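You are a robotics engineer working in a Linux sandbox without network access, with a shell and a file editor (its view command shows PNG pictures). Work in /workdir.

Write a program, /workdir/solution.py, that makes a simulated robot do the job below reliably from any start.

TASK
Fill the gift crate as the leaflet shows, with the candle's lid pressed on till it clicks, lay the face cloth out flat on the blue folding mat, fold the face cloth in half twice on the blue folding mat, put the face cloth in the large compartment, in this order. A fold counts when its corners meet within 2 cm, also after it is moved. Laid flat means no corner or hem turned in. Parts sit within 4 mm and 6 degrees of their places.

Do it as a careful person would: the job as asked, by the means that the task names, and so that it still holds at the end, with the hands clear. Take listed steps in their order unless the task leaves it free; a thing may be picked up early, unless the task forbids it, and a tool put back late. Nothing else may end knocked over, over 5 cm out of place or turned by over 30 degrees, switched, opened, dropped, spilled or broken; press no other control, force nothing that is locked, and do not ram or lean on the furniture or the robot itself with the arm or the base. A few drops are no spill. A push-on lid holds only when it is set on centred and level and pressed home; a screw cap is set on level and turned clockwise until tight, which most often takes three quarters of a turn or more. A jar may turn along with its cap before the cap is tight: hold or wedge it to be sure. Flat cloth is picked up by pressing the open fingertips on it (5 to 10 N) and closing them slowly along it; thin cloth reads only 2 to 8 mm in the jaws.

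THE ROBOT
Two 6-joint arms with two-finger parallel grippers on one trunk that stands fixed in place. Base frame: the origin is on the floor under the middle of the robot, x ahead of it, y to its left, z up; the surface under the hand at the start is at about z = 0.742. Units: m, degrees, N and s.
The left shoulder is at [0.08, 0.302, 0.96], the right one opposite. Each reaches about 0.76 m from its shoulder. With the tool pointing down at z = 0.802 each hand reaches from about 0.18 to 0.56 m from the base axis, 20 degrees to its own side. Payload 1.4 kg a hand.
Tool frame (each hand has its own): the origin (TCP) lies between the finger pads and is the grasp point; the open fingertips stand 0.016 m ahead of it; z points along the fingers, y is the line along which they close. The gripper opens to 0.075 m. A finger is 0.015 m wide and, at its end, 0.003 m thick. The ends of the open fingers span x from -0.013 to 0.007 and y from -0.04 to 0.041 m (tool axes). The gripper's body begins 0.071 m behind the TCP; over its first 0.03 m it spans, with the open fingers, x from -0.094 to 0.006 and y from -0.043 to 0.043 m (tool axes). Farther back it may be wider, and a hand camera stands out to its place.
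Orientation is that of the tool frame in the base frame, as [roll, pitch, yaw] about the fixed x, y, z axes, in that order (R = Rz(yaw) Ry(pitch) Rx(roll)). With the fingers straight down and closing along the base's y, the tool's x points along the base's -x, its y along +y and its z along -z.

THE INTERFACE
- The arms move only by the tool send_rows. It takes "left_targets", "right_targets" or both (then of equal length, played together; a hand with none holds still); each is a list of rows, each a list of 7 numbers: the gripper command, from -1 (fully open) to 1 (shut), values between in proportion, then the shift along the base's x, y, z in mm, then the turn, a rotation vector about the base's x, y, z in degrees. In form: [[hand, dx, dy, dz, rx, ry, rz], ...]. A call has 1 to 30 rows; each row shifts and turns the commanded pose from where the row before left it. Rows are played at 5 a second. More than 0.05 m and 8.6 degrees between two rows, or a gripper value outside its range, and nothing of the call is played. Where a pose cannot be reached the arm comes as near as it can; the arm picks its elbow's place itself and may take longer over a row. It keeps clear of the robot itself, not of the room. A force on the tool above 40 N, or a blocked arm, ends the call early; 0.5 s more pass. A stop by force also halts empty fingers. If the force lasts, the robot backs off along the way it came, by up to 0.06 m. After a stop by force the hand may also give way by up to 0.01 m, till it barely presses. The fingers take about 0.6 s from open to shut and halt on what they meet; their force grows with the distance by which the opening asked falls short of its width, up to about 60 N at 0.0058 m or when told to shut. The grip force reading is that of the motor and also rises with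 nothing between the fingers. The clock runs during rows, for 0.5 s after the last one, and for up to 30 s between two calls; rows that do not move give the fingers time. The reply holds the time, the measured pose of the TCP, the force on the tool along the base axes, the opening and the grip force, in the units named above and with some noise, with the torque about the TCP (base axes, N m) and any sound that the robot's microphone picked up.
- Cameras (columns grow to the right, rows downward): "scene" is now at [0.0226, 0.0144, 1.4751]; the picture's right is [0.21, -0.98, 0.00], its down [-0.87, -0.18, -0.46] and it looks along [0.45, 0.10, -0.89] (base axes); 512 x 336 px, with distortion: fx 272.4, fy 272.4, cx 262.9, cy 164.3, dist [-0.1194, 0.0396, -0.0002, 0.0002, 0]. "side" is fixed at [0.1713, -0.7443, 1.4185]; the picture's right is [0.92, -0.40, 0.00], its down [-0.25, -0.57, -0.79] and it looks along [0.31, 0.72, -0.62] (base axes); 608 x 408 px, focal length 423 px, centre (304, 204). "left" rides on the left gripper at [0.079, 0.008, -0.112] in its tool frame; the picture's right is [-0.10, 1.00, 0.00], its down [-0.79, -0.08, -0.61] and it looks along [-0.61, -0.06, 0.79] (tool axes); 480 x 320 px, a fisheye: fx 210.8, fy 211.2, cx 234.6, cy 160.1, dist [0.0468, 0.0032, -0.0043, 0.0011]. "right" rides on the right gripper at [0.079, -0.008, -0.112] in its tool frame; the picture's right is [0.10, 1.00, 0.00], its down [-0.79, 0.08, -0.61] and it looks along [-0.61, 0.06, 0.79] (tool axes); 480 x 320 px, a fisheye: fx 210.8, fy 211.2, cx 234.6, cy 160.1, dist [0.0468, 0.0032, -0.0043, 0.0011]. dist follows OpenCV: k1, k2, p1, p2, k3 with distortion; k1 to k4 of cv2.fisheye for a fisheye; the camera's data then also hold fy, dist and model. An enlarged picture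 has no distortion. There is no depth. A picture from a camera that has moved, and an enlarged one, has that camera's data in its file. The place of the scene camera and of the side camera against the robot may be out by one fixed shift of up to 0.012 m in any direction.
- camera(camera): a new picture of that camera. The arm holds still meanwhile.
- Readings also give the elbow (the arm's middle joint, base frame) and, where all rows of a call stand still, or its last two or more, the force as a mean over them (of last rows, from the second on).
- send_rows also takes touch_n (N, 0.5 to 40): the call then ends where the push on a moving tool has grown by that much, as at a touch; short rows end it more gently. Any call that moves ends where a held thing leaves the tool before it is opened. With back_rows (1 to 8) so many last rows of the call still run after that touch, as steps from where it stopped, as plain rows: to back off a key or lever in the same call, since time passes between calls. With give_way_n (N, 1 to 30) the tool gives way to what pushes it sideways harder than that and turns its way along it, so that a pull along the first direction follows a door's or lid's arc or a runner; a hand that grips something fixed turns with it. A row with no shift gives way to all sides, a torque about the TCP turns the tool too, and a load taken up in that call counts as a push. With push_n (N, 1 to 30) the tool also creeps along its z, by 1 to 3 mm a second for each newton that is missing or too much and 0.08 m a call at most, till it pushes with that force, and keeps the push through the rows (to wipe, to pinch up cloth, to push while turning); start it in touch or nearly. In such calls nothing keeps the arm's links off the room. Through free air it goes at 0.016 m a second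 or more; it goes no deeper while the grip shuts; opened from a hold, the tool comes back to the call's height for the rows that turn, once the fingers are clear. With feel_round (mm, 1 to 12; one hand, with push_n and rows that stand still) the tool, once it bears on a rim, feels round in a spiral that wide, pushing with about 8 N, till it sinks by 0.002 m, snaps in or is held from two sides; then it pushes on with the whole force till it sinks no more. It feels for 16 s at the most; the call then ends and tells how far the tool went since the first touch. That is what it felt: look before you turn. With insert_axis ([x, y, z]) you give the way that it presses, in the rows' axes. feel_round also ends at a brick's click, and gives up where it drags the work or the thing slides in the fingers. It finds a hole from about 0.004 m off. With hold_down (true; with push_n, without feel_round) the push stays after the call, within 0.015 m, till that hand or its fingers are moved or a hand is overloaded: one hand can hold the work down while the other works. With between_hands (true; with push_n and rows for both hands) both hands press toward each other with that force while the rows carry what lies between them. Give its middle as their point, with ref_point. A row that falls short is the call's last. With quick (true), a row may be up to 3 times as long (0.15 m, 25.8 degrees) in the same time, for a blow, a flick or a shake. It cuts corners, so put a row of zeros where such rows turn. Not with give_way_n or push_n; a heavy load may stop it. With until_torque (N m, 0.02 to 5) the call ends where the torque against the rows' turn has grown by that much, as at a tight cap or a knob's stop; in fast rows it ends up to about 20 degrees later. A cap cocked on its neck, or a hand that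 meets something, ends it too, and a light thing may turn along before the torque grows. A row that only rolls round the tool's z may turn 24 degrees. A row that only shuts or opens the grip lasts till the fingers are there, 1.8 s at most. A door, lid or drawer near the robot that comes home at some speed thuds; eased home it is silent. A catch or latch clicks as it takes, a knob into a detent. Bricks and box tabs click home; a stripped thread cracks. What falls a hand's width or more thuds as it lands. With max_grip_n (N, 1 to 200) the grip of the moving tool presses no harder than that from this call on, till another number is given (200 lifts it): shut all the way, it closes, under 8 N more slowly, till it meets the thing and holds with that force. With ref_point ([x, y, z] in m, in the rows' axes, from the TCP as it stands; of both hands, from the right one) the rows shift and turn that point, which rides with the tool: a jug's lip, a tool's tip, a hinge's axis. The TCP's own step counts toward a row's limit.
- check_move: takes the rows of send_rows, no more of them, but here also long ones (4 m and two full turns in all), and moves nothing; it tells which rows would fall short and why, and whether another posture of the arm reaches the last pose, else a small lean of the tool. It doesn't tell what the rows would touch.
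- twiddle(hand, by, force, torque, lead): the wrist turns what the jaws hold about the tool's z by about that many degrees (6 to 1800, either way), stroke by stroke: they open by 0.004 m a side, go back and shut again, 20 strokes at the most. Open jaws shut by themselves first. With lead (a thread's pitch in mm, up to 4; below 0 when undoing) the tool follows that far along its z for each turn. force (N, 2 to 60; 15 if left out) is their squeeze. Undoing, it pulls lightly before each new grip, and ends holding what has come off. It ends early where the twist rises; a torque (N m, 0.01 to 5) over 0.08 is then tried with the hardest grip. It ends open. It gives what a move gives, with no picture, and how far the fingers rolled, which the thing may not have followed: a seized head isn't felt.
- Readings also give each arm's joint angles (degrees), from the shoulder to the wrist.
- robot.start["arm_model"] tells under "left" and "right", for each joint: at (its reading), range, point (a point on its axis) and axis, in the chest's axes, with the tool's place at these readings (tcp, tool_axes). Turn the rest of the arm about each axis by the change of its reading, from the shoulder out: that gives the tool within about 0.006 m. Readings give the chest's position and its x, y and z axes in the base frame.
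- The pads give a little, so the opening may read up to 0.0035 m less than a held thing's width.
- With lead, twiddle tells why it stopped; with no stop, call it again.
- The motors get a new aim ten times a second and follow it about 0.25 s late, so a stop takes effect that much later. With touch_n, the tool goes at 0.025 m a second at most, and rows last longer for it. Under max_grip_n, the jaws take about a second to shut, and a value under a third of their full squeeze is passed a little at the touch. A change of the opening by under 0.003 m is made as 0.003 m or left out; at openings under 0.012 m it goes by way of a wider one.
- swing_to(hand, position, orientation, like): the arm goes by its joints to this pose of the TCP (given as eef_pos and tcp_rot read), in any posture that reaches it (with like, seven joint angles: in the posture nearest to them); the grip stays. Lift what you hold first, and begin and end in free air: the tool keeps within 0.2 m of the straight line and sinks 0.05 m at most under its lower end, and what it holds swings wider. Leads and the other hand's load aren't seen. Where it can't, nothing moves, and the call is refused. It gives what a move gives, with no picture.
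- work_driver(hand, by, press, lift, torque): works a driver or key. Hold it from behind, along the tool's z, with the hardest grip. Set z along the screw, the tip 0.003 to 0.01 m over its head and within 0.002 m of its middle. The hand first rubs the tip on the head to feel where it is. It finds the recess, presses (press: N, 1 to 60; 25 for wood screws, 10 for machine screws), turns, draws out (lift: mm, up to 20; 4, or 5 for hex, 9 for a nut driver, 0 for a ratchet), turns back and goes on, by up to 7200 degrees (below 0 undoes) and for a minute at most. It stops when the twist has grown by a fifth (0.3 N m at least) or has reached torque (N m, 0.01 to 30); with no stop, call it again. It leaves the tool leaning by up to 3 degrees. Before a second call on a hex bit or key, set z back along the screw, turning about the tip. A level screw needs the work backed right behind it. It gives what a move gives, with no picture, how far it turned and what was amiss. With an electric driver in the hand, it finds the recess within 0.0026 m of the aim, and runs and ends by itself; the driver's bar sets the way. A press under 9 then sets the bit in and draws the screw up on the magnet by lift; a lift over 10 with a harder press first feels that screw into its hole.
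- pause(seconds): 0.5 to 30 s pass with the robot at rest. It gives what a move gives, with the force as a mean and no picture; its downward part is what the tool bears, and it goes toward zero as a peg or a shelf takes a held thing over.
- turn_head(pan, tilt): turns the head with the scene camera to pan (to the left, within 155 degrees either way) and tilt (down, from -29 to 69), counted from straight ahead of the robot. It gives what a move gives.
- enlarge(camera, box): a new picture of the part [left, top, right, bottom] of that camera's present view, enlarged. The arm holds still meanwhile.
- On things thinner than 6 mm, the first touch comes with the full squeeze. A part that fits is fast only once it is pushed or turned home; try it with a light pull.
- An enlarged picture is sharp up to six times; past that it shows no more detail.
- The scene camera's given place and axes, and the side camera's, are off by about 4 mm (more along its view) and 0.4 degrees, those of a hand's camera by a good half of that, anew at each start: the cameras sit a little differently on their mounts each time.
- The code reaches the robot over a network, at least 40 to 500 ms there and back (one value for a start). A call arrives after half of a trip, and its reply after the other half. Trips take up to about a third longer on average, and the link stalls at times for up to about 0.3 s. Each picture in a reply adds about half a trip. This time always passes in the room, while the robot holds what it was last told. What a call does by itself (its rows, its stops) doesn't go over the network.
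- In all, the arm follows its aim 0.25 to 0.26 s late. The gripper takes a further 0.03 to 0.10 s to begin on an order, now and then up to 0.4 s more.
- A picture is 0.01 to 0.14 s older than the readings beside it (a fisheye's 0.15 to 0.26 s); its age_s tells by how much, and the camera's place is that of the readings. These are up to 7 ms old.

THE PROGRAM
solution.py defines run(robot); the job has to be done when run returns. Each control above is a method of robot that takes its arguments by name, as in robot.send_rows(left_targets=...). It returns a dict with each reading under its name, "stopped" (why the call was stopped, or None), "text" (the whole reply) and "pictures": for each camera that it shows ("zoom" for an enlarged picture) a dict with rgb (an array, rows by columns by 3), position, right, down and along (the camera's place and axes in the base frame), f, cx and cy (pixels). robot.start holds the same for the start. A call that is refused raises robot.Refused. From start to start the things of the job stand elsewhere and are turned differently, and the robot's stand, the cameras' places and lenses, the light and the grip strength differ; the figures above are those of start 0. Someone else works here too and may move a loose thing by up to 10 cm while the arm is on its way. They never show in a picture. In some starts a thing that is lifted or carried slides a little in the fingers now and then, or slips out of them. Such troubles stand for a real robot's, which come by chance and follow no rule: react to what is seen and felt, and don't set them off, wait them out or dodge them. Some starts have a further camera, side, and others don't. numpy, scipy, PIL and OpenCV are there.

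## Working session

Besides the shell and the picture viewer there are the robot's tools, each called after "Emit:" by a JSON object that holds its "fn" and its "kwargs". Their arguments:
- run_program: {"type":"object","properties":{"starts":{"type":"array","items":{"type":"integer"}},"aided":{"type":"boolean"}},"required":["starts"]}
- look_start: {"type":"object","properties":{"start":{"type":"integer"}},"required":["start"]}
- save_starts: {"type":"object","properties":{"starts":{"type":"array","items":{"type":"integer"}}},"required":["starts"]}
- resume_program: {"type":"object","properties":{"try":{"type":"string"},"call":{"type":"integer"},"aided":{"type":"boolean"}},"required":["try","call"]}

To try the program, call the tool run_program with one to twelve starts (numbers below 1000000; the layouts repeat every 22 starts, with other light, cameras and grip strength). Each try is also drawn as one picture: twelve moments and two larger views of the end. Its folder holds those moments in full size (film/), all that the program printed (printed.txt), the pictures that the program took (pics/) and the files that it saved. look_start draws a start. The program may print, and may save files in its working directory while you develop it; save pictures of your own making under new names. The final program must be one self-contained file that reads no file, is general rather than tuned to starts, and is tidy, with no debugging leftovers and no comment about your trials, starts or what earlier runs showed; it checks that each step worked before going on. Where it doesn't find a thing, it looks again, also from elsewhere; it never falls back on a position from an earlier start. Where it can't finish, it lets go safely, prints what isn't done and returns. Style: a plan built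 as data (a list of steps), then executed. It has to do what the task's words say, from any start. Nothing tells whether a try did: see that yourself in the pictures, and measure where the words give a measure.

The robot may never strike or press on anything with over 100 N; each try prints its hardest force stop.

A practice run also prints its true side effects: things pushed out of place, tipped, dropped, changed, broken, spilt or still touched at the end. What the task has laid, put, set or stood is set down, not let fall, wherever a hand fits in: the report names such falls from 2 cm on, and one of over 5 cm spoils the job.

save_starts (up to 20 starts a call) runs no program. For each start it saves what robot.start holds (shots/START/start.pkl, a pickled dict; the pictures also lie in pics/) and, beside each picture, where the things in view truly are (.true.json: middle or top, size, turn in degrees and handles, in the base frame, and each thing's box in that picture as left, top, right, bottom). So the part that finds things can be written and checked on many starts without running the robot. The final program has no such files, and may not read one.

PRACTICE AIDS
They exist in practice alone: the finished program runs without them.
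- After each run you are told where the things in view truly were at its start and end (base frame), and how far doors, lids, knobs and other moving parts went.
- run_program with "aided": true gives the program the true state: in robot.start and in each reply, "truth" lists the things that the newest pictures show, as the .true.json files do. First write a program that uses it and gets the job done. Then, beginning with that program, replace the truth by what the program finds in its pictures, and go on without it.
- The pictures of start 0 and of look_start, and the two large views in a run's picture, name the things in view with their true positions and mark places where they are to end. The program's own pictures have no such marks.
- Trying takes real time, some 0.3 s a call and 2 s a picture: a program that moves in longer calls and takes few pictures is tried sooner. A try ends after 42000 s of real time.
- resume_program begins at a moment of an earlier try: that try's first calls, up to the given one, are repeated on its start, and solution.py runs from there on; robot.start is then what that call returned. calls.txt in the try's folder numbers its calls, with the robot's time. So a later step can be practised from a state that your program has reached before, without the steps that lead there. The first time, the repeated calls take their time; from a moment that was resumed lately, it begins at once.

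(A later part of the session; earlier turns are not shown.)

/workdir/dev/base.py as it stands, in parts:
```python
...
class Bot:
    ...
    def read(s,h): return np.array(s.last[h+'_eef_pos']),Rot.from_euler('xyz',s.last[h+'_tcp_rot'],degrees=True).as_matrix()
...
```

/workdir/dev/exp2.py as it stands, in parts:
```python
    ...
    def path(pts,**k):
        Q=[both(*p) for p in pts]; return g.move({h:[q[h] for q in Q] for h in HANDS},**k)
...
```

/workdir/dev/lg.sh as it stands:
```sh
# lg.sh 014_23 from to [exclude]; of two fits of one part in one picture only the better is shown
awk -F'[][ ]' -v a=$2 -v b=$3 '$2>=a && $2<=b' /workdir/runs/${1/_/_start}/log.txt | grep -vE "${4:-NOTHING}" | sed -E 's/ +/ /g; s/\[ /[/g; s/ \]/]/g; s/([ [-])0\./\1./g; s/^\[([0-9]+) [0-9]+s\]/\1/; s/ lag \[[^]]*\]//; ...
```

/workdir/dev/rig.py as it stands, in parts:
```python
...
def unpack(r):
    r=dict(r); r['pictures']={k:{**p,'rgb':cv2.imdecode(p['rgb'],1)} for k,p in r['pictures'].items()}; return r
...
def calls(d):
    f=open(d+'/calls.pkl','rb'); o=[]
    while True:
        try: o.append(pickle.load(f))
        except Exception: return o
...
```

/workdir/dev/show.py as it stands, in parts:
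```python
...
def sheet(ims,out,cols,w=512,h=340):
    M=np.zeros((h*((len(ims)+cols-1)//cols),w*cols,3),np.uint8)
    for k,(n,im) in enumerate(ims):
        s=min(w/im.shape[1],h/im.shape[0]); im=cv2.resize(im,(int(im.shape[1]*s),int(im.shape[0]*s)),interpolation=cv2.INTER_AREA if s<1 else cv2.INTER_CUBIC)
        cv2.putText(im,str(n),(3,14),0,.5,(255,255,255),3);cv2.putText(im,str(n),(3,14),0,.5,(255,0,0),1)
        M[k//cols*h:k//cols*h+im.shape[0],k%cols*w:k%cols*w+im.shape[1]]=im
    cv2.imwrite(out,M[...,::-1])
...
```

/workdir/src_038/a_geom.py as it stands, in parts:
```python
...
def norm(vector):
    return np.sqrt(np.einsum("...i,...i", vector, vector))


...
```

```bash
cd /workdir && bash dev/lg.sh 039_500 168 260 'travel|grip' | grep -vE '^[0-9]+ (spot|r z|l z)' | cut -c1-115 | awk '!(/^[0-9]+ lip balm q/ && NR%3)' | head -110; bash dev/lg.sh 039_506 147 166 'travel|grip' | head -30
```

```text
170 SEIZE
171 SET_DOWN
174 LET_GO
176 LIES lip balm rel crate [-71 331 11] yaw 145.0 tilt 90 [.738, .764]
176 CHECKPOINT 176
176 PICK lip balm left hd 54 tilt -25 -> hd -30 tilt 65 tip [6.5  50] w .018 final False
179 SEIZE
180 SET_DOWN
183 LET_GO
185 LIES lip balm rel crate [-68 334 36] yaw 14.0 tilt 0 [.742, .81]
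185 CHECKPOINT 185
185 PICK lip balm right hd 40 tilt 40 -> hd -10 tilt 40 tip [3.6  36] w .018 final True
188 SEIZE
189 SEAT
191 insert q .94 [-1.4 -.8 .6] .2° err [-.3  -.8] yaw .4 lean .1/0
191 rel [4.4 .5 37] lean 17.4 
193 lip balm q .75 [-.3 - .2] .0° err [.7 .2 -1.1] lean 17.7/17
193 insert q .93 [.5 .4 -.2] .2° err [.2 .4 -1] yaw .3 lean .2/0
193 rel [-.8 -1.5 23.5] lean 17.7 
195 lip balm q .71 [-.2  .1] .1° err [1 .1 -.2] lean 17.9/17
195 insert q .90 [.1 .2 .6] .1° err [.3 .7 -.5] yaw .2 lean .4/0
195 rel [-2.7 .2 22] lean 17.9 
197 insert q .90 [.1 - ] .1° err [.4 .6 -.5] yaw .2 lean .4/0
197 rel [-2.9 .4 21.4] lean 18.0 
199 lip balm q .57 [1.2 .1 -.2] 1.0° err [2.2 -.6 -.3] lean .3/0
199 insert q .71 [-1.9 -.1 -1.1] .4° err [-.5 -.5 -1.6] yaw .8 lean .3/0
199 rel [2.1 .2 5.5] lean .7 
201 lip balm q .63 [-.1 -.1 ] .5° err [.8 -.2 -.9] lean .5/1
201 insert q .00 [  ] .0° err [-2.5 -.5 -1.6] yaw .8 lean .3/0
201 insert q .00 [  ] .0° err [-2.5 -.5 -1.6] yaw .8 lean .3/0
201 rel [3.2 - .8] lean .3 
201 LET_GO
205 crate q .87 [2.1 1 -] .0° err [.3  -] yaw .2 lean .0/0
206 insert q .90 [2.5 1.4 -] .6° err [-.1 .9 -] yaw .2 lean .0/0
207 lip balm q .79 [1 .8 .1] .8° err [.8 .6 -.8] lean .3/0
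207 HOME lip balm [- - .1] {'centre': [.584, -.372, .792], 'yaw': -37.0, 'tilt': 0, 'foot_top_z': [.758, .826]}
207 PACK lotion
207 LIES lotion rel crate [205 423 41] yaw 51.0 tilt 0 [.74, .822]
207 CHECKPOINT 207
207 PICK lotion left hd -20 tilt 55 -> hd -30 tilt 55 tip [6.5  46] w .028 final False
209 lotion q .72 [-.3 -.3 .6] .5° err [.3 -.2 .4] lean .5/0
210 SEIZE
211 SET_DOWN
213 lotion q .81 [.2 -.9 2.4] .7° err [-1 .2 1.7] lean .4/1
213 lotion q .80 [.1 -.9 2.5] .7° err [-1.1 .3 1.8] lean .5/1
214 LET_GO
216 LIES lotion rel crate [-67 336 43] yaw 41.0 tilt 0 [.742, .824]
216 CHECKPOINT 216
216 PICK lotion right hd 40 tilt 40 -> hd -1 tilt 40 tip [3.6  46] w .028 final True
218 lotion q .73 [2.9 1.6 1.6] .7° err [.9 .5 2.8] lean .6/0
219 SEIZE
220 SEAT
222 lotion q .39 [-.6 .6 1] 3.2° err [4 -.3 13.6] lean 21.5/18
222 lotion q .52 [2.3 .6 8.8] 4.4° err [6.9 -.3 21.4] lean 22.7/18
222 insert q .83 [.8 -.9 -1] .2° err [.7  -1] yaw .2 lean .2/0
222 rel [-4.2 .9 45.8] lean 22.8 
224 lotion q .49 [.1 .1 -] .4° err [5.3 -.2 19.9] lean 18.3/13
224 lotion q .52 [2.1 .2 -1.8] 2.5° err [7.3 -.2 18.1] lean 20.4/13
224 insert q .84 [-1.9 .3 -1.4] .3° err [-.2 -.7 -2.3] yaw -.6 lean .5/0
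224 rel [.2 .7 29.6] lean 18.4 
226 lotion q .51 [.2 .1 -.2] .3° err [4.8 .1 19] lean 17.7/13
226 lotion q .51 [.3 .1 -.2] .4° err [4.9 .1 18.9] lean 17.8/13
226 insert q .82 [.2 .3 -.5] .2° err [ -.4 -2.8] yaw -.7 lean .5/0
226 rel [-.1 .6 29.1] lean 17.7 
228 lotion q .45 [.6 .1 -.5] .6° err [5.3 -.2 19.4] lean 17.9/12
228 lotion q .39 [-.8 .1 .7] .7° err [4 -.2 20.6] lean 16.7/12
228 insert q .82 [1.1 -.4 .1] .1° err [.1 .2 -2.7] yaw -.8 lean .6/0
228 rel [- .6 28.5] lean 17.9 
230 lotion q .33 [-.1 -.5 .7] .4° err [5.2 .8 15.1] lean 3.5/15
230 lotion q .40 [-5 - 2.7] 5.1° err [.3 1.2 17.1] lean 8.8/15
230 insert q .63 [-1.9 .2 -1.1] .1° err [-3.7 .3 -5.8] yaw -.9 lean .5/4
230 insert q .60 [-3.6 -.4 -.3] .1° err [-5.4 -.3 -5] yaw -.9 lean .6/4
230 rel [20.2 1 22.6] lean 3.8 
232 lotion q .38 [-.3 -.4 -.2] 2.2° err [4.6 .5 17.2] lean 1.3/13
232 lotion q .47 [-1.6 -.1 2.4] 15.3° err [3.2 .8 19.8] lean 13.9/13
232 insert q .45 [-1.8 2.3 -1.8] .1° err [-1.5 3.7 -6.6] yaw -1.0 lean .6/3
232 insert q .41 [-3.3 -.8 -1.1] .1° err [-3 .5 -5.9] yaw -1.0 lean .6/3
232 rel [13.1 .5 25.5] lean 1.5 
235 lotion q .37 [.9 -.4 -.7] 2.0° err [8.8 -.1 14.6] lean 13.2/23
235 lotion q .45 [-1.7 -.1 3.5] 9.6° err [6.3 .2 18.8] lean 24.6/23
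235 insert q .23 [2.1 -.2 1.1] .3° err [.4 .1 -6.6] yaw -.6 lean .6/10
235 insert q .27 [3.2 11.5 .3] .3° err [1.4 11.8 -7.5] yaw -.6 lean .6/10
235 rel [13.5 -.6 27.9] lean 15.0 
238 lotion q .37 [.8 -.4 -.6] 2.0° err [8.8 -.3 14.6] lean 13.1/22
238 lotion q .46 [-1.3 -.1 3.1] 10.0° err [6.6 - 18.4] lean 25.0/22
238 insert q .26 [2.7 1.2 1.1] .5° err [1 1.5 -6.6] yaw -.4 lean .7/10
238 insert q .27 [3.7 12.2 .3] .5° err [2 12.5 -7.5] yaw -.4 lean .7/10
238 rel [13.4 -.3 27.8] lean 15.0 
241 lotion q .37 [-.6 -.2 1.8] 2.4° err [7.7 -.5 17.7] lean 17.5/22
241 lotion q .46 [-1.6 -.1 3.4] 9.4° err [6.7 -.4 19.2] lean 24.5/22
241 insert q .26 [2.3 .8 1] .6° err [.6 1.1 -6.7] yaw -.4 lean .7/10
241 insert q .29 [3.3 11.9 .2] .7° err [1.5 12.3 -7.6] yaw -.2 lean .7/10
241 rel [12.7 -.6 27.4] lean 15.1 
243 lotion q .36 [-1.4 -.2 .9] 1.6° err [3.3 -.3 14.4] lean 2.8/13
243 lotion q .31 [.2 -.3 2.2] 6.2° err [4.8 -.4 15.8] lean 2.5/13
243 insert q .62 [-2.3 -.5 -1.2] .1° err [-6 -.2 -5.9] yaw -1.0 lean .5/3
243 insert q .65 [-4 4.7 -.4] .2° err [-7.7 5 -5.1] yaw -1.1 lean .5/3
243 rel [20.8 -.2 22.9] lean 4.0 
245 lotion q .36 [-3.3 .1 1.8] 1.6° err [2.6 .4 17.7] lean 3.3/16
245 lotion q .39 [-7.1 .4 5.8] 6.3° err [-1.2 .7 21.7] lean 4.9/16
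245 insert q .47 [-3.6 -3 -2] .5° err [-.6 -4.2 -8.9] yaw -1.5 lean .6/5
245 insert q .48 [-4.6 5.5 -1.5] .5° err [-1.7 4.3 -8.4] yaw -1.5 lean .6/5
245 rel [12.3 .3 26.1] lean 1.6 
248 lotion q .31 [.8 -.4 .9] 1.2° err [9.9 -1.5 14.8] lean 13.8/31
248 lotion q .43 [-.3 - 3] 16.7° err [8.8 -1.2 16.9] lean 31.5/31
248 insert q .17 [-1.6  -.4] .9° err [1.4 -1.2 -13.3] yaw -1.2 lean .8/21
248 insert q .26 [-2.2 14.1 ] .8° err [.7 12.9 -12.9] yaw -1.2 lean .8/21
248 rel [3.7 -.8 34.2] lean 31.4 
250 lotion q .45 [- -.1 ] .5° err [5 -.5 17.4] lean 17.6/17
250 lotion q .43 [.3 - -.2] 1.4° err [5.3 -.5 17.2] lean 18.7/17
147 DROP insert right row 5 of 11 at [.489 -.233 .842]
147 PRINT insert: a hand was stopped on its way: the held thing left the tool
147 CHECKPOINT 147
147 FREE_HANDS
151 FIND crate
153 crate q .94 [.5 -.3 -.8] .0° err [.7 -.2 -.8] yaw .0 lean .0/0
153 FIND insert
154 insert q .32 [7.7 -5.7 .1] .0° err [-71.3 -2.7 5.3] yaw 2.1 lean .0/0
160 spot insert q .86 err [26.7 -2.1 -.5] yaw 6.9 lean 180.0/0
161 insert q .92 [1 -.3 -1.2] .1° err [27.6 -2.4 -1.7] yaw 7.0 lean 180.0/0
161 insert q .92 [1 -.3 -1.2] .1° err [27.6 -2.4 -1.7] yaw 7.0 lean 180.0/0
161 insert q .60 [1 -.3 -1.2] .1° err [27.6 -2.4 -1.7] yaw 7.0 lean .0/0
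161 insert q .60 [1 -.3 -1.2] .1° err [27.6 -2.4 -1.7] yaw 7.0 lean .0/0
161 LIES insert rel crate [182 -5 13] yaw -93.0 tilt 0 [.74, .766]
161 CHECKPOINT 161
161 PRINT insert: there is no way to take the insert as it lies
161 CHECKPOINT 161
161 FREE_HANDS
162 FIND crate
163 crate q .93 [- -.1 -.2] .0° err [.7 -.3 -1] yaw .0 lean .0/0
163 FIND insert
164 insert q .92 [.3 -.1 -.4] .0° err [27.9 -2.5 -2] yaw 7.0 lean 180.0/0
164 LIES insert rel crate [182 -5 13] yaw -93.0 tilt 0 [.74, .766]
164 CHECKPOINT 164
164 PRINT insert: there is no way to take the insert as it lies
164 CHECKPOINT 164
164 FREE_HANDS
165 FIND crate
166 crate q .92 [- - -] .0° err [.7 -.3 -1] yaw .1 lean .0/0
166 FIND insert
```

```bash
cd /workdir && python3 dev/show.py 3 1.0 039_497:78-80 039_498:66-68 039_501:54-56 039_504:54-56 039_506:151-153 039_500:221-224
```

```text
7
```

```bash
cd /workdir && python3 - <<'E'
import sys; sys.path.insert(0,'dev')
from show import *
ims=[]
for s,n0 in((497,74),(498,62),(501,50),(504,50),(506,147)):
    C=calls('runs/039_start%d'%s); P=[(c[2]['n'],unpack(c[2])['pictures']) for c in C if c[2].get('n',0)>n0 and c[2]['pictures']][:1]
    ims+=[('%d #%d'%(s,n),list(p.values())[0]['rgb']) for n,p in P]
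C=calls('runs/039_start500')
for c in C:
    if c[2].get('n',0) in(218,222,224,230): ims.append(('500 #%d'%c[2]['n'],list(unpack(c[2])['pictures'].values())[0]['rgb']))
sheet(ims,'view/a.png',3,560,380)
E
bash dev/lg.sh 039_500 216 224 | cut -c1-120
```

```text
216 l z .8461 off [2.7 -1.3 2.7] [-.9 -.8 .1] F [ - -1] o .0429
216 LIES lotion rel crate [-67 336 43] yaw 41.0 tilt 0 [.742, .824]
216 CHECKPOINT 216
216 PICK lotion right hd 40 tilt 40 -> hd -1 tilt 40 tip [3.6  46] w .028 final True
217 travel r [.398 -.049 .856] m 56.6 o .0451
218 lotion q .73 [2.9 1.6 1.6] .7° err [.9 .5 2.8] lean .6/0
219 r z .8038 off [-1.1 .2 -.9] [-.2 .3 -] F [- 1 2] o .0451
219 SEIZE
220 grip {'right': (0.0, .027, 36.1)}
220 SEAT
221 travel r [.584 -.344 .85] m 14.2 o .027
222 lotion q .39 [-.6 .6 1] 3.2° err [4 -.3 13.6] lean 21.5/18
222 lotion q .52 [2.3 .6 8.8] 4.4° err [6.9 -.3 21.4] lean 22.7/18
222 insert q .83 [.8 -.9 -1] .2° err [.7  -1] yaw .2 lean .2/0
222 rel [-4.2 .9 45.8] lean 22.8 
223 r z .8271 off [-.5 1.3 5] [.2  -.1] F [1 - 7] o .027
224 lotion q .49 [.1 .1 -] .4° err [5.3 -.2 19.9] lean 18.3/13
224 lotion q .52 [2.1 .2 -1.8] 2.5° err [7.3 -.2 18.1] lean 20.4/13
224 insert q .84 [-1.9 .3 -1.4] .3° err [-.2 -.7 -2.3] yaw -.6 lean .5/0
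224 rel [.2 .7 29.6] lean 18.4 
```

View /workdir/view/a.png

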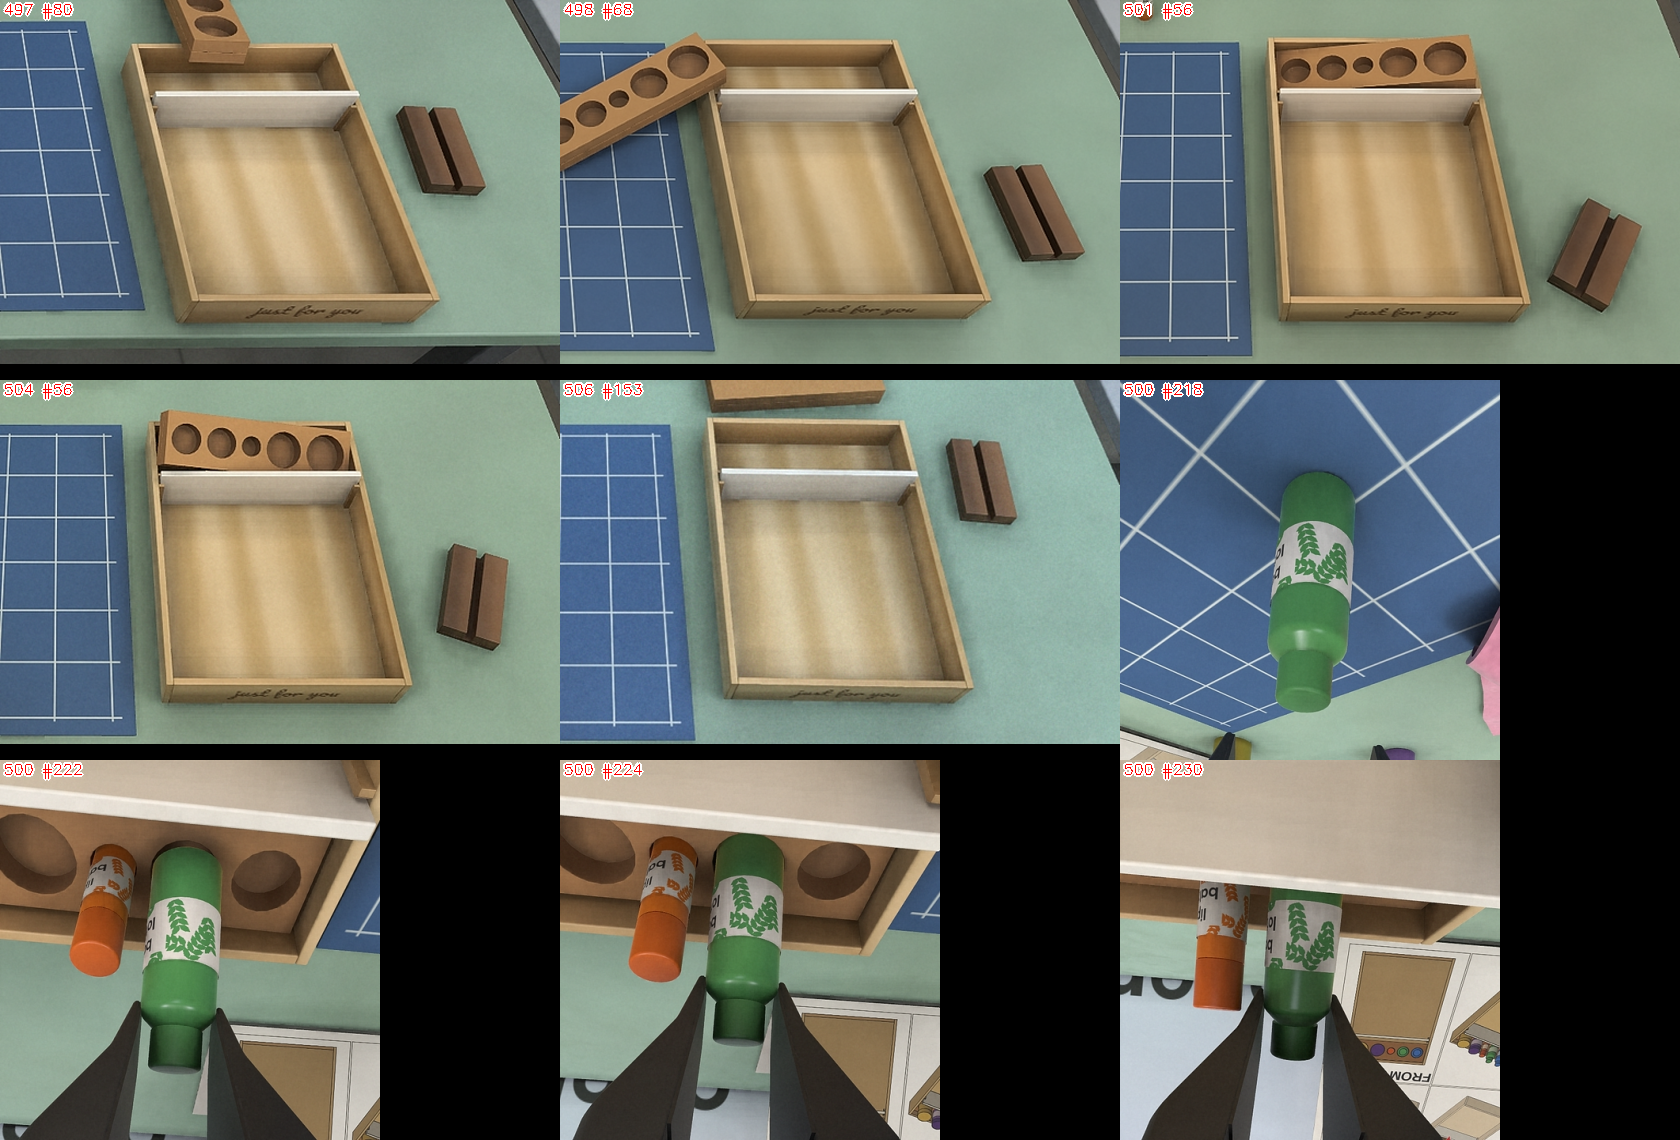

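```bash
cd /workdir
python3 dev/slips.py 012 | grep -vE '^03[678]' | cut -c1-260; cat dev/job.py | head -60
```

```text
012_24 3 picks: insert #3 row 5 r104 > [229, -146, 13] t0
012_26 12 picks: insert #5 row 5 r108 > [-44, 216, 15] t0
012_35 5 picks: divider #2 row 4 r130 > [-49, 332, 28] t0; divider #3 row 4 r135 > [-5, 355, 28] t0
014_27 6 picks: lotion #6 row 4 l168 > [225, 657, 14] t90
014_29 2 picks: divider #2 row 2 r131 > [100, -5, 30] t91
015_24 14 picks: candle #10 row 8 l68 > [139, 532, 22] t0; candle #12 row 5 r167 > [-109, 266, 21] t90
015_27 12 picks: insert #2 row 5 r155 > [276, -111, 13] t0
016_23 7 picks: cloth #3 row 5 r60 > None
017_49 13 picks: insert #2 row 30 r48 > [-12, 367, 15] t0
017_54 17 picks: shower gel #8 row 9 l78 > [16, 329, 16] t90
017_63 18 picks: insert #2 row 4 None > None; bath salts #14 row 6 None > None
017_86 3 picks: insert #3 row 5 None > None
017_89 23 picks: insert #2 row 23 r141 > [-96, 369, 15] t0; lotion #11 row 9 r207 > [-63, 303, 16] t90; bath salts #19 row 9 r203 > [-56, 300, 19] t90
019_193 6 picks: cloth #2 row 5 l114 > None
022_266 20 picks: lip balm #6 row 8 None > None
022_267 23 picks: bath salts #12 row 9 None > None; bath salts #14 row 9 None > None; bath salts #15 row 10 None > None
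022_276 10 picks: lip balm #6 row 10 r131 > [73, 156, 11] t90
023_291 8 picks: cloth #4 row 4 l33 > None
023_302 8 picks: cloth #5 row 4 r32 > None
024_315 5 picks: cloth #4 row 3 r32 > None
024_316 6 picks: cloth #5 row 4 r34 > None
024_321 6 picks: cloth #4 row 4 r26 > None
024_329 6 picks: cloth #4 row 4 r42 > None
029_343 6 picks: cloth #5 row 4 l22 > None
030_354 13 picks: bath salts #13 row 9 None > None
030_358 26 picks: cloth #23 row 4 None > None
030_363 21 picks: insert #2 row 4 None > None; bath salts #13 row 5 None > None
030_365 24 picks: cloth #24 row 7 None > None
031_374 21 picks: bath salts #11 row 1 None > None
031_375 23 picks: insert #2 row 7 None > None; lotion #8 row 7 None > None
031_389 18 picks: bath salts #11 row 12 None > None
031_390 22 picks: bath salts #14 row 8 None > None
033_413 16 picks: cloth #2 row 11 l220 > None
034_418 16 picks: cloth #5 row 3 l25 > None
034_419 21 picks: cloth #5 row 18 l260 > None
034_426 19 picks: cloth #7 row 3 l82 > None
034_431 20 picks: cloth #4 row 4 r28 > None; cloth #11 row 18 l89 > None
034_433 21 picks: cloth #14 row 3 l32 > None
034_435 15 picks: cloth #11 row 3 l37 > None; cloth #12 row 3 l37 > None; cloth #14 row 3 l38 > None
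034_439 19 picks: cloth #8 row 6 l156 > None
035_441 24 picks: cloth #19 row 3 r24 > None
035_444 36 picks: insert #3 row 5 r120 > [-39, 220, 15] t0; insert #4 row 6 r123 > [-20, 210, 15] t0
035_445 28 picks: cloth #19 row 3 l31 > None
035_446 23 picks: candle #11 row 6 l51 > [237, 272, 19] t90; candle #14 row 4 r159 > [-96, 255, 24] t0
035_451 33 picks: lotion #6 row 5 r200 > [51, 221, 16] t90
035_453 2 picks: divider #2 row 9 r128 > [-6, 200, 5] t90
039_496 25 picks: lip balm #7 row 6 l105 > [-69, 323, 11] t90; lotion #11 row 13 r196 > [41, 126, 16] t90
039_497 3 picks: 
039_498 3 picks: 
039_499 19 picks: 
039_500 27 picks: lip balm #7 row 7 r118 > [70, 273, 11] t90; lotion #15 row 13 r164 > [-64, 272, 16] t90; lotion #17 row 4 r195 > [-27, 351, 43] t0; lotion #18 row 11 r196 > [-13, 222, 16] t90; lotion #19 row 20 r89 > [-64, 340, 16] t90; lotion #21 row 6 r200
039_501 2 picks: 
039_502 18 picks: 
039_503 20 picks: 
039_504 2 picks: 
039_505 20 picks: 
039_506 3 picks: 
039_507 17 picks: 
from instr import *
S=load(); globals().update({k:v for k,v in S.__dict__.items() if not k.startswith('__')})
START=int(os.getcwd().split('start')[-1]) if 'start' in os.getcwd() else 0
class Quit(BaseException): pass
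def save_state(rec,b,extra=None):
    r=b.rig.robot; b.rig.robot=None
    pickle.dump((b,extra,rec.truth,rec.n),open('state_%d.pkl'%rec.n,'wb')); b.rig.robot=r; rec.log('CHECKPOINT',rec.n)
def begin(rec,seconds=1e9,troubles=99):
    ctx={}; w=instrument(S,rec,ctx); t0=rec.clock; n=[0]
    def pr(*a):
        rec.log('PRINT',*a); n[0]+=1
        if n[0]>troubles: raise Quit
    S.print=pr
    def guard(*a,**k):
        if rec.clock-t0>seconds: raise Quit
    w(S.Rig,'call',pre=guard)
    if rec.start['clock']>1:
        b,extra=restore(rec); del b.robot; b.rig.robot=rec
    else: b=S.Bench(rec)
    ctx['bench']=b; rec.wrap=w; return b
def trial(fn):
    def f(rec):
        try: fn(rec)
        except Quit: rec.log('QUIT')
    return guarded(f)
ORDER=('divider','insert','lip balm','lotion','shower gel','candle','bath salts','lid')
```

```bash
cd /workdir && cat > dev/slides.py <<'E'
"""in-hand slides: first measure after a carry"""
import glob,re,sys,numpy as np
N=0
for d in sorted(glob.glob('/workdir/runs/0[1-9]*_start*')):
    try: L=open(d+'/log.txt').read().split('\n')
    except: continue
    if d.split('/')[-1]<'017': continue
    cur=None; st=0; out=[]; by={}
    for l in L:
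        m=re.match(r'\[(\d+) (\d+)s\] +(\S+) ?(.*)',l)
        if not m: continue
        if m[3]=='PACK': cur=m[4]
        if m[3] in('SEAT','SET_DOWN'): st=1; N+=1
        if m[3] in('LET_GO','FREE_HANDS'): st=0
        t=re.match(r'(.*) q (\S+) moved \[(.*?)\] (\S+)° err \[(.*?)\]',m[4]) if m[3]=='track' else None
        if st and t and t[1]==cur: by.setdefault((int(m[1]),cur),[]).append((float(t[2]),np.array(t[3].split(),float),float(t[4]),np.array(t[5].split(),float)))
    last=-99
    for (n,c),v in by.items():
        s=v[-1] if len(v)>1 and v[-1][0]>v[-2][0]+.12 else v[-2] if len(v)>1 else v[0]
        if c!='divider' and (np.linalg.norm(s[1])>6 or s[2]>6 or np.linalg.norm(s[3])>8 or s[0]<.42) and n>last+25:
            last=n; out.append('#%d %s q%.2f mv %s %.0f° err %s'%(n,c,s[0],s[1].round().astype(int),s[2],s[3].round().astype(int)))
    if out: print(d.split('/')[-1].replace('start',''),'; '.join(out[:4]))
print(N,'carries')
E
python3 dev/slides.py | sed -E 's/ +/ /g; s/\[ /[/g' | cut -c1-230
```

```text
017_44 #170 candle q0.83 mv [-2 0 0] 12° err [-1 0 -2]
017_48 #205 candle q0.81 mv [-1 0 0] 6° err [-1 1 -1]
017_49 #118 lotion q0.81 mv [-4 0 1] 8° err [0 0 0]; #155 shower gel q0.77 mv [-6 1 0] 12° err [0 1 -1]; #207 bath salts q0.57 mv [2 -1 -4] 9° err [0 -4 13]
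017_54 #98 lip balm q0.69 mv [-2 0 -2] 13° err [-2 0 -2]
017_63 #110 lip balm q0.77 mv [-3 0 0] 12° err [-3 0 0]; #193 candle q0.81 mv [-2 0 1] 8° err [-2 0 -1]; #230 bath salts q0.49 mv [-2 0 0] 1° err [-2 0 12]
017_65 #322 lid q0.80 mv [0 0 0] 2° err [10 -3 6]
017_82 #101 lip balm q0.73 mv [-2 0 1] 10° err [-2 1 0]
017_86 #98 insert q0.33 mv [-2 1 5] 5° err [-2 -1 4]
017_89 #97 lip balm q0.68 mv [-2 0 1] 10° err [-1 1 1]; #287 bath salts q0.60 mv [-1 0 -1] 0° err [-3 3 7]
022_264 #166 candle q0.78 mv [-2 -1 0] 8° err [-1 0 -4]
022_267 #62 insert q0.00 mv [0 0 0] 0° err [2 -1 -1]
022_269 #140 shower gel q0.85 mv [-5 0 0] 9° err [-1 0 -1]; #172 candle q0.79 mv [-2 0 0] 7° err [0 -2 -1]
022_273 #273 bath salts q0.78 mv [0 0 0] 0° err [9 -3 2]
022_276 #72 insert q0.95 mv [-3 0 2] 15° err [0 1 -1]; #99 insert q0.64 mv [0 0 -2] 1° err [0 3 -16]
022_277 #376 lid q0.83 mv [2 3 -1] 6° err [-4 2 0]
030_352 #59 insert q0.85 mv [-2 0 0] 8° err [-1 0 -3]; #210 bath salts q0.79 mv [-1 -2 0] 7° err [-2 0 -3]
030_354 #127 lotion q0.51 mv [7 -6 -1] 12° err [-5 -1 18]
030_355 #60 insert q0.89 mv [0 0 -1] 6° err [1 1 -2]; #176 candle q0.87 mv [-1 0 0] 8° err [0 -1 -1]
030_358 #106 insert q0.36 mv [-2 -2 -1] 7° err [1 -1 -2]
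030_363 #70 insert q0.76 mv [0 -1 0] 8° err [2 0 -4]
030_372 #57 insert q0.30 mv [0 -1 -2] 5° err [2 -1 -2]
031_374 #124 shower gel q0.75 mv [0 0 -6] 0° err [0 -2 2]; #164 candle q0.89 mv [-1 0 0] 9° err [0 0 -3]; #237 lid q0.70 mv [2 4 5] 2° err [-2 -2 -2]
031_387 #214 insert q0.00 mv [0 0 0] 0° err [1 0 -1]; #328 candle q0.52 mv [-3 1 0] 15° err [0 0 -2]
031_391 #74 insert q0.89 mv [-1 0 0] 7° err [1 0 0]
031_392 #197 candle q0.89 mv [-1 0 0] 6° err [0 -1 -2]
035_442 #90 insert q0.92 mv [1 0 -7] 3° err [0 2 -3]
035_443 #174 candle q0.68 mv [-2 0 0] 7° err [0 0 -2]
035_445 #194 candle q0.72 mv [-2 0 0] 7° err [0 -2 -1]
035_446 #83 insert q0.32 mv [-7 0 -6] 1° err [-4 0 -7]
035_449 #50 insert q0.83 mv [0 0 -7] 5° err [-1 1 -8]; #77 insert q0.00 mv [0 0 0] 0° err [1 0 -2]
035_451 #54 insert q0.22 mv [-5 -1 -5] 2° err [-5 0 -7]
035_460 #56 insert q0.28 mv [-2 -1 1] 7° err [1 -1 1]; #180 candle q0.80 mv [-2 0 0] 9° err [-1 -1 -3]
039_499 #178 shower gel q0.69 mv [-2 1 -7] 1° err [-2 0 3]
039_500 #222 lotion q0.52 mv [2 1 9] 4° err [7 0 21]; #248 lotion q0.31 mv [1 0 1] 1° err [10 -2 15]; #274 lotion q0.27 mv [-2 1 -7] 19° err [-7 1 0]; #423 lotion q0.89 mv [1 1 5] 3° err [0 -2 9]
039_502 #97 lip balm q0.74 mv [4 1 8] 0° err [2 0 0]; #209 candle q0.83 mv [0 -1 4] 0° err [-2 5 8]
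1111 carries
```

```bash
cd /workdir && cat src/d_rig.py && sed -n 1,110p src/b_view.py && cat dev/pics.py
```

```text
# ---------------------------------------------------------------- the robot

FULL_OPENING = 0.075

# how far friction keeps each motor behind its command, and how far the play in its gears keeps the link behind that
FRICTION_LAG = np.radians([0.07, 0.3, 0.22, 0.62, 0.45, 0.55])
GEAR_PLAY = np.radians([0.14, 0.11, 0.06, 0.05, 0.10, 0.09])


def read_pose(reply, hand):
    roll, pitch, yaw = reply[hand + "_tcp_rot"]
    return Pose(reply[hand + "_eef_pos"], about(UP, yaw) @ about(EY, pitch) @ about(EX, roll))


class Arm:
    """One arm: its readings, its standing command, its load, and the map from readings to true poses.

    The map has zero errors of the joints, sag of the pitch joints under the hand's weight,
    a shift of the arm's base, and the seat of the hand camera.
    """

    PRIOR = np.r_[np.radians([0.7, 0.7, 0.7, 4, 1.5, 4]), 0.01, 0.01, 0.04,
                  [0.015] * 3, [0.004] * 3, np.radians([0.3] * 3)]
    USUAL = np.r_[np.zeros(8), 0.055, np.zeros(9)]

    def __init__(self, hand, start):
        self.hand = hand
        self.chain = Chain(start["arm_model"][hand], np.array(start["chest position"]))
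        self.update(start)
        self.sense = np.zeros(6, int)
        self.friction = FRICTION_LAG.copy()
        self.restart(self.reading, adrift=False)
        self.width = FULL_OPENING
        self.load = self.held = None
        self.lens = View(start["pictures"][hand])
        self.nominal_mount = self.reading.inv() @ self.lens.reported
        self.errors = self.USUAL.copy()
        self.sightings = []

    def update(self, reply):
        self.reading = read_pose(reply, self.hand)
        self.opening = reply[self.hand + "_opening"]
        self.force = np.array(reply.get(self.hand + "_mean force", reply[self.hand + "_wrist_force"]))

    def restart(self, command, adrift):
        """Takes the robot's standing command to be this pose; adrift, that is only roughly so."""
        self.command, self.adrift = command, adrift
        self.wanted = self.chain.inverse(command)[0] - self.sense * GEAR_PLAY

    def _bend(self, q, errors):
        pose, points, axes = self.chain.frames(q)
        levers = np.cross(axes[1:4], pose((-0.04, 0, -0.13)) - points[1:4]) @ -UP
        return errors[:6] + np.r_[0, errors[6:9] * (levers - (0.35, 0.25, 0.07)), 0, 0]

    def _true(self, q, errors):
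        return self.chain.forward(q + self._bend(q, errors)).shifted(errors[9:12])

    def pose_at(self, q):
        """The true pose of the tool at these joint angles."""
        return self._true(q, self.errors)

    def joints_for(self, pose):
        """Joint angles that bring the tool truly to the pose, or near it, and the margin left in degrees."""
        q, margin = self.chain.inverse(pose.shifted(-self.errors[9:12]), self.errors[:6])
        return self.chain.clip(q + self.errors[:6] - self._bend(q, self.errors)), margin

    def margin(self, poses):
        return self.chain.inverse(poses.shifted(-self.errors[9:12]), self.errors[:6])[1]

    def swing(self, a, b):
        """The most that a joint turns between two true poses, in degrees."""
        return np.degrees(np.abs(self.joints_for(a)[0] - self.joints_for(b)[0]).max())

    @property
    def joints(self):
        return self.chain.inverse(self.reading)[0] - self.sense * GEAR_PLAY

    @property
    def lag(self):
        return self.chain.inverse(self.command)[0] - self.chain.inverse(self.reading)[0]

    @property
    def pose(self):
        return self.pose_at(self.joints)

    @property
    def aim(self):
        return self.pose_at(self.wanted)

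    @property
    def camera(self):
        return self.pose @ self.nominal_mount.nudged(self.errors[12:])

    def learn(self, camera):
        """Refits the map with the camera's true pose at the present readings."""
        self.sightings.append((self.joints, camera))
        noise = np.repeat([0.0004, np.radians(0.09)], 3)

        def misfit(errors):
            back = self.nominal_mount.nudged(errors[12:]).inv()
            return np.concatenate([self._true(q, errors).twist_to(seen @ back) / noise for q, seen in self.sightings])

        self.errors = solve(misfit, self.PRIOR, self.errors, spread=6.0, rounds=3, usual=self.USUAL)

    def commands_for(self, poses):
        """Commands that take the tool through the true poses: each joint's leads it by its friction and play."""
        commands, reached = [], self.joints
        for pose in poses:
            self.wanted = self.joints_for(pose)[0]
            step = self.wanted - reached
            moving = (step * self.sense > 0) | (np.abs(step) > 0.2 * (FRICTION_LAG + GEAR_PLAY))
            self.sense = np.where(moving, np.sign(step), self.sense).astype(int)
            reached = np.where(moving, self.wanted, reached)
            commands.append(self.chain.forward(self.chain.clip(self.wanted + self.sense * (self.friction + GEAR_PLAY))))
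        return commands


class Rig:
    """Moves the arms to true poses and takes pictures with known camera poses."""

    def __init__(self, robot):
        self.robot = robot
        self.arms = {hand: Arm(hand, robot.start) for hand in HANDS}
        self.head = View(robot.start["pictures"]["scene"])
        self.head_seat = Pose()
        self.reply = robot.start
        self.snapped = False
        self.gains = dict.fromkeys(("scene",) + HANDS, 1.0)

    def call(self, control, **arguments):
        try:
            reply = getattr(self.robot, control)(**arguments)
        except self.robot.Refused as refusal:
            raise Failed(f"the robot refused {control}: {refusal}") from None
        if "left_eef_pos" in reply:
            self.reply = reply
            self.snapped |= "snap" in reply["text"] or "click" in reply["text"]
            for arm in self.arms.values():
                arm.update(reply)
        return reply

    def turn_head(self, pan, tilt):
        self.call("turn_head", pan=float(pan), tilt=float(tilt))
        self.head = self.look("scene")
        return self.head

    def balance(self, camera, view, table_points):
        gains = view.white_balance(table_points)
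        view.tint(gains)
        self.gains[camera] = self.gains[camera] * gains

    def place_camera(self, camera, view):
        view.pose = view.reported @ self.head_seat if camera == "scene" else self.arms[camera].camera
        return view

    def look(self, camera, at=None, margin=0.0):
        """A picture of the camera's whole view, or an enlarged one of the points `at` with a margin."""
        arm = self.arms.get(camera)
        if at is None:
            picture = self.call("camera", camera=camera)["pictures"][camera]
        else:
            lens, at = self.place_camera(camera, arm.lens if arm else self.head), np.atleast_2d(at)
            pixels, pad = lens.project(at), (margin * lens.focal[0] / norm(at - lens.pose.p))[:, None]
            low = np.clip((pixels - pad).min(0), 0, lens.size - 30)
            high = np.clip((pixels + pad).max(0), low + 30, lens.size)
            picture = self.call("enlarge", camera=camera, box=[int(x) for x in (*low, *high)])["pictures"]["zoom"]
        view = View(picture, self.gains[camera])
        if arm:
            arm.reading = view.reported @ arm.nominal_mount.inv()
        return self.place_camera(camera, view)

    def play(self, commands, rest=0, widths=None, **options):
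        """Sends each hand through a list of motor poses, its jaws going evenly to `widths`, then rests some rows.

        Returns why it stopped early, if it did.
        """
        rows = {}
        for hand, poses in commands.items():
            arm = self.arms[hand]
            ramp = np.linspace(arm.width, (widths or {}).get(hand, arm.width), len(poses) + 1)[1:]
            arm.width = (widths or {}).get(hand, arm.width)
            grips = np.clip(1 - 2 * np.r_[ramp, [arm.width] * rest] / FULL_OPENING, -1, 1)
            steps = [np.r_[(b.p - a.p) * 1000, np.degrees(rotvec(b.R @ a.R.T))]
                     for a, b in zip([arm.command] + poses, poses)] + [np.zeros(6)] * rest
            rows[hand + "_targets"] = np.c_[grips, steps]
        pieces = 1 + np.max([(norm(r[:, 1:4]) / 49, norm(r[:, 4:]) / 8.5) for r in rows.values()], (0, 1)).astype(int)
        rows = {key: np.repeat(np.c_[r[:, 0], r[:, 1:] / pieces[:, None]], pieces, 0).tolist() for key, r in rows.items()}
        for first in range(0, pieces.sum(), 30):
            reply = self.call("send_rows", **{key: r[first:first + 30] for key, r in rows.items()}, **options)
            stopped = reply["stopped"] or ("out of reach" if "out of reach" in reply["text"] else None)
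            if stopped or "push_n" in options:
                for hand in commands:
                    self.arms[hand].restart(self.arms[hand].reading, adrift=True)
                return stopped
        for hand, poses in commands.items():
            if poses:
                self.arms[hand].command = poses[-1]
        return None

    def move(self, paths, speed=0.23, ease=0, rows=1, **options):
        """Moves the hands together through their lists of true poses; returns why it stopped early, if it did.

        The end is drawn out over `ease` more rows, since joints that stop at speed swing past their aim and stick.
        """
        paths = {hand: [self.arms[hand].aim] + (path if isinstance(path, list) else [path])
                 for hand, path in paths.items()}
        poses = {hand: path[:1] for hand, path in paths.items()}
        for leg in range(1, max(len(path) for path in paths.values())):
            ends = {hand: (path[min(leg - 1, len(path) - 1)], path[min(leg, len(path) - 1)])
                    for hand, path in paths.items()}
            count = int(np.ceil(max(max(norm(b.p - a.p) / (0.2 * speed), a.angle_to(b) / min(8, 50 * speed),
                                        self.arms[hand].swing(a, b) / (80 * speed), rows) for hand, (a, b) in ends.items())))
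            for hand, (a, b) in ends.items():
                poses[hand] += [a.toward(b, i / count) for i in range(1, count + 1)]
        for way in poses.values() if ease else ():
            end = way[-1]
            for i in range(max(1, len(way) - 3), len(way)):
                way[i] = way[i - 1].toward(way[i], 0.7)
            way += [end.toward(way[-1], (i / ease) ** 2.5) for i in reversed(range(ease))]
        return self.play({hand: self.arms[hand].commands_for(way[1:]) for hand, way in poses.items()}, **options)

    def come_to_rest(self, arm):
        """In free air, waits for the joints to catch up. Where they stop tells of their friction and of the command's drift."""
        if (np.abs(arm.lag) > FRICTION_LAG + 0.025).any():
            self.call("pause", seconds=0.7)
        surplus = np.clip(arm.lag - arm.sense * arm.friction, -0.02, 0.02)
        arm.friction += 0.12 * arm.sense * np.clip(surplus, -0.003, 0.003)
        q = arm.chain.inverse(arm.command)[0]
        arm.command = arm.chain.forward(q - 0.3 * surplus) @ arm.chain.forward(q).inv() @ arm.command

    def guide(self, arm, path, speed=0.1, **options):
        """Moves one hand, which must not be stopped on its way."""
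        stopped = self.move({arm.hand: path}, speed, **options)
        if stopped:
            raise Failed(f"the {arm.hand} hand was stopped: {stopped}")

    def take_bearings(self, arm):
        """In free air, fixes a standing command that a stop or a push has left unknown."""
        if arm.adrift:
            hand, before = arm.hand, self.reply
            self.call("swing_to", hand=hand, position=before[hand + "_eef_pos"], orientation=before[hand + "_tcp_rot"],
                      like=before[hand + "_joint angles"])
            arm.restart(read_pose(before, hand), adrift=False)

    def grip(self, widths, rows=1, **options):
        return self.play({hand: [] for hand in widths}, rows, widths, **options)


# ---------------------------------------------------------------- pictures

TABLE_Z = 0.740
MAT_Z = 0.742
MAT_HALF = np.array([0.165, 0.170])
GRID_PITCH = 0.05
TABLE_GREEN = np.array([0.83, 1.0, 0.87])

# hue and its tolerance in degrees, least and greatest saturation, least brightness
COLOURS = {
    "mat": (214, 14, 0.30, 0.80, 0.15),
    "table": (130, 45, 0.06, 0.33, 0.22),
    "cloth": (345, 18, 0.17, 0.75, 0.18),
    "wood": (33, 12, 0.20, 0.75, 0.20),
    "cork": (27, 11, 0.36, 0.80, 0.12),
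    "white": (0, 181, -1.0, 0.20, 0.30),
    "blue": (214, 14, 0.52, 1.00, 0.25),
    "green": (121, 20, 0.32, 0.90, 0.18),
    "orange": (22, 10, 0.58, 1.00, 0.25),
    "purple": (268, 20, 0.27, 0.90, 0.15),
    "gold": (52, 16, 0.40, 1.00, 0.15),
}


def square(size):
    return np.ones((size, size), np.uint8)


def grow(mask, size):
    return cv2.dilate(mask.astype(np.uint8), square(size)) > 0


def shrink(mask, size):
    return cv2.erode(mask.astype(np.uint8), square(size)) > 0


def largest_blob(mask):
    count, labels, stats, _ = cv2.connectedComponentsWithStats(mask.astype(np.uint8))
    return labels == 1 + np.argmax(stats[1:, 4]) if count > 1 else mask > 0


def pixels_of(mask):
    return np.argwhere(mask)[:, ::-1].astype(float)


def thin_out(rows, count):
    return rows[np.random.default_rng(0).permutation(len(rows))[:count]]


class View:
    """A picture with its lens and the pose of its camera (x right, y down, z ahead)."""

    def __init__(self, picture, gains=1.0):
        self.rgb = picture["rgb"].astype(np.float32) / 255
        self.size = np.array(self.rgb.shape[1::-1])
        self.focal = np.array([picture["f"], picture.get("fy", picture["f"])])
        self.centre = np.array([picture["cx"], picture["cy"]]) - 0.5
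        self.lens, self.dist = picture.get("model"), picture.get("dist")
        self.reported = Pose(picture["position"],
                             orthonormal(np.c_[picture["right"], picture["down"], picture["along"]]))
        self.pose = self.reported
        self.tint(gains)

    def tint(self, gains):
        self.rgb = self.rgb * np.float32(gains)
        self.smooth = cv2.GaussianBlur(self.rgb, (0, 0), 0.9)
        self.hsv = cv2.cvtColor(self.smooth, cv2.COLOR_RGB2HSV)
        self.gradients = [cv2.Sobel(self.smooth, -1, dx, 1 - dx, scale=1 / 8) for dx in (1, 0)]
        self.grain = max(0.008, 3 * np.median(norm(self.gradients[0][::4, ::4])))
        dark = (self.hsv[..., 2] < 0.27) & (self.hsv[..., 1] * self.hsv[..., 2] < 0.05)
        self.fingers = grow(shrink(dark, 5), 11)

    def _stretch(self, r):
        k, s = self.dist, r * r
        if self.lens == "fisheye":
            return 1 + s * (k[0] + s * (k[1] + s * (k[2] + s * k[3])))
        return 1 + s * (k[0] + s * k[1]) if self.lens == "radial" else np.ones_like(r)

    def image_of(self, local):
        """Pixels of points given in the camera's axes."""
        across = norm(local[..., :2])[..., None] + 1e-12
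        ahead = local[..., 2:]
        r = np.arctan2(across, ahead) if self.lens == "fisheye" else across / np.maximum(ahead, 1e-3)
        return local[..., :2] / across * r * self._stretch(r) * self.focal + self.centre

    def project(self, points):
        return self.image_of(self.pose.local(points))

    def local_rays(self, pixels):
        flat = (np.asarray(pixels, float) - self.centre) / self.focal
        seen = r = norm(flat)[..., None] + 1e-12
        for _ in range(8 if self.lens else 0):
            r = seen / self._stretch(r)
        angle = r if self.lens == "fisheye" else np.arctan(r)
        return np.concatenate([flat / seen * np.sin(angle), np.cos(angle)], -1)

    def on_plane(self, pixels, z):
        return meet_plane(self.pose, self.local_rays(pixels), z)

    def contains(self, pixels, border=0):
        return ((pixels >= border) & (pixels <= self.size - 1 - border)).all(-1)

    def lookup(self, image, pixels):
        """The nearest pixel's value, and zero outside the picture."""
        at = np.clip(np.rint(pixels), 0, self.size - 1).astype(int)
        return image[at[..., 1], at[..., 0]] * self.contains(pixels)

    def white_balance(self, table_points):
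"""a Bench rebuilt from the pictures of a run without calls.pkl"""
from job import *
import json
def pic(d,n):
    f=glob.glob('/workdir/runs/%s/pics/%03d_*.png'%(d,n))[0] if isinstance(n,int) else '/workdir/runs/%s/pics/%s.png'%(d,n)
    return {**json.load(open(f[:-3]+'json')),'rgb':cv2.imread(f)[...,::-1].copy()}
class Stub:
    Refused=RuntimeError
    def __init__(s,d): s.d=d; s.q=[3,4]; s.start=pickle.load(open('/workdir/shots/%d/start.pkl'%(int(d.split('start')[1])%22),'rb'))
    def __getattr__(s,name):
        def f(**k):
            if name in('camera','enlarge'): p=pic(s.d,s.q.pop(0)); return {'pictures':{'zoom':p,k['camera']:p}}
            return {'stopped':None,'text':''}
        return f
def bench_of(d):
    r=Stub(d); b=Bench(r); b.find_mat(); return b,r
```

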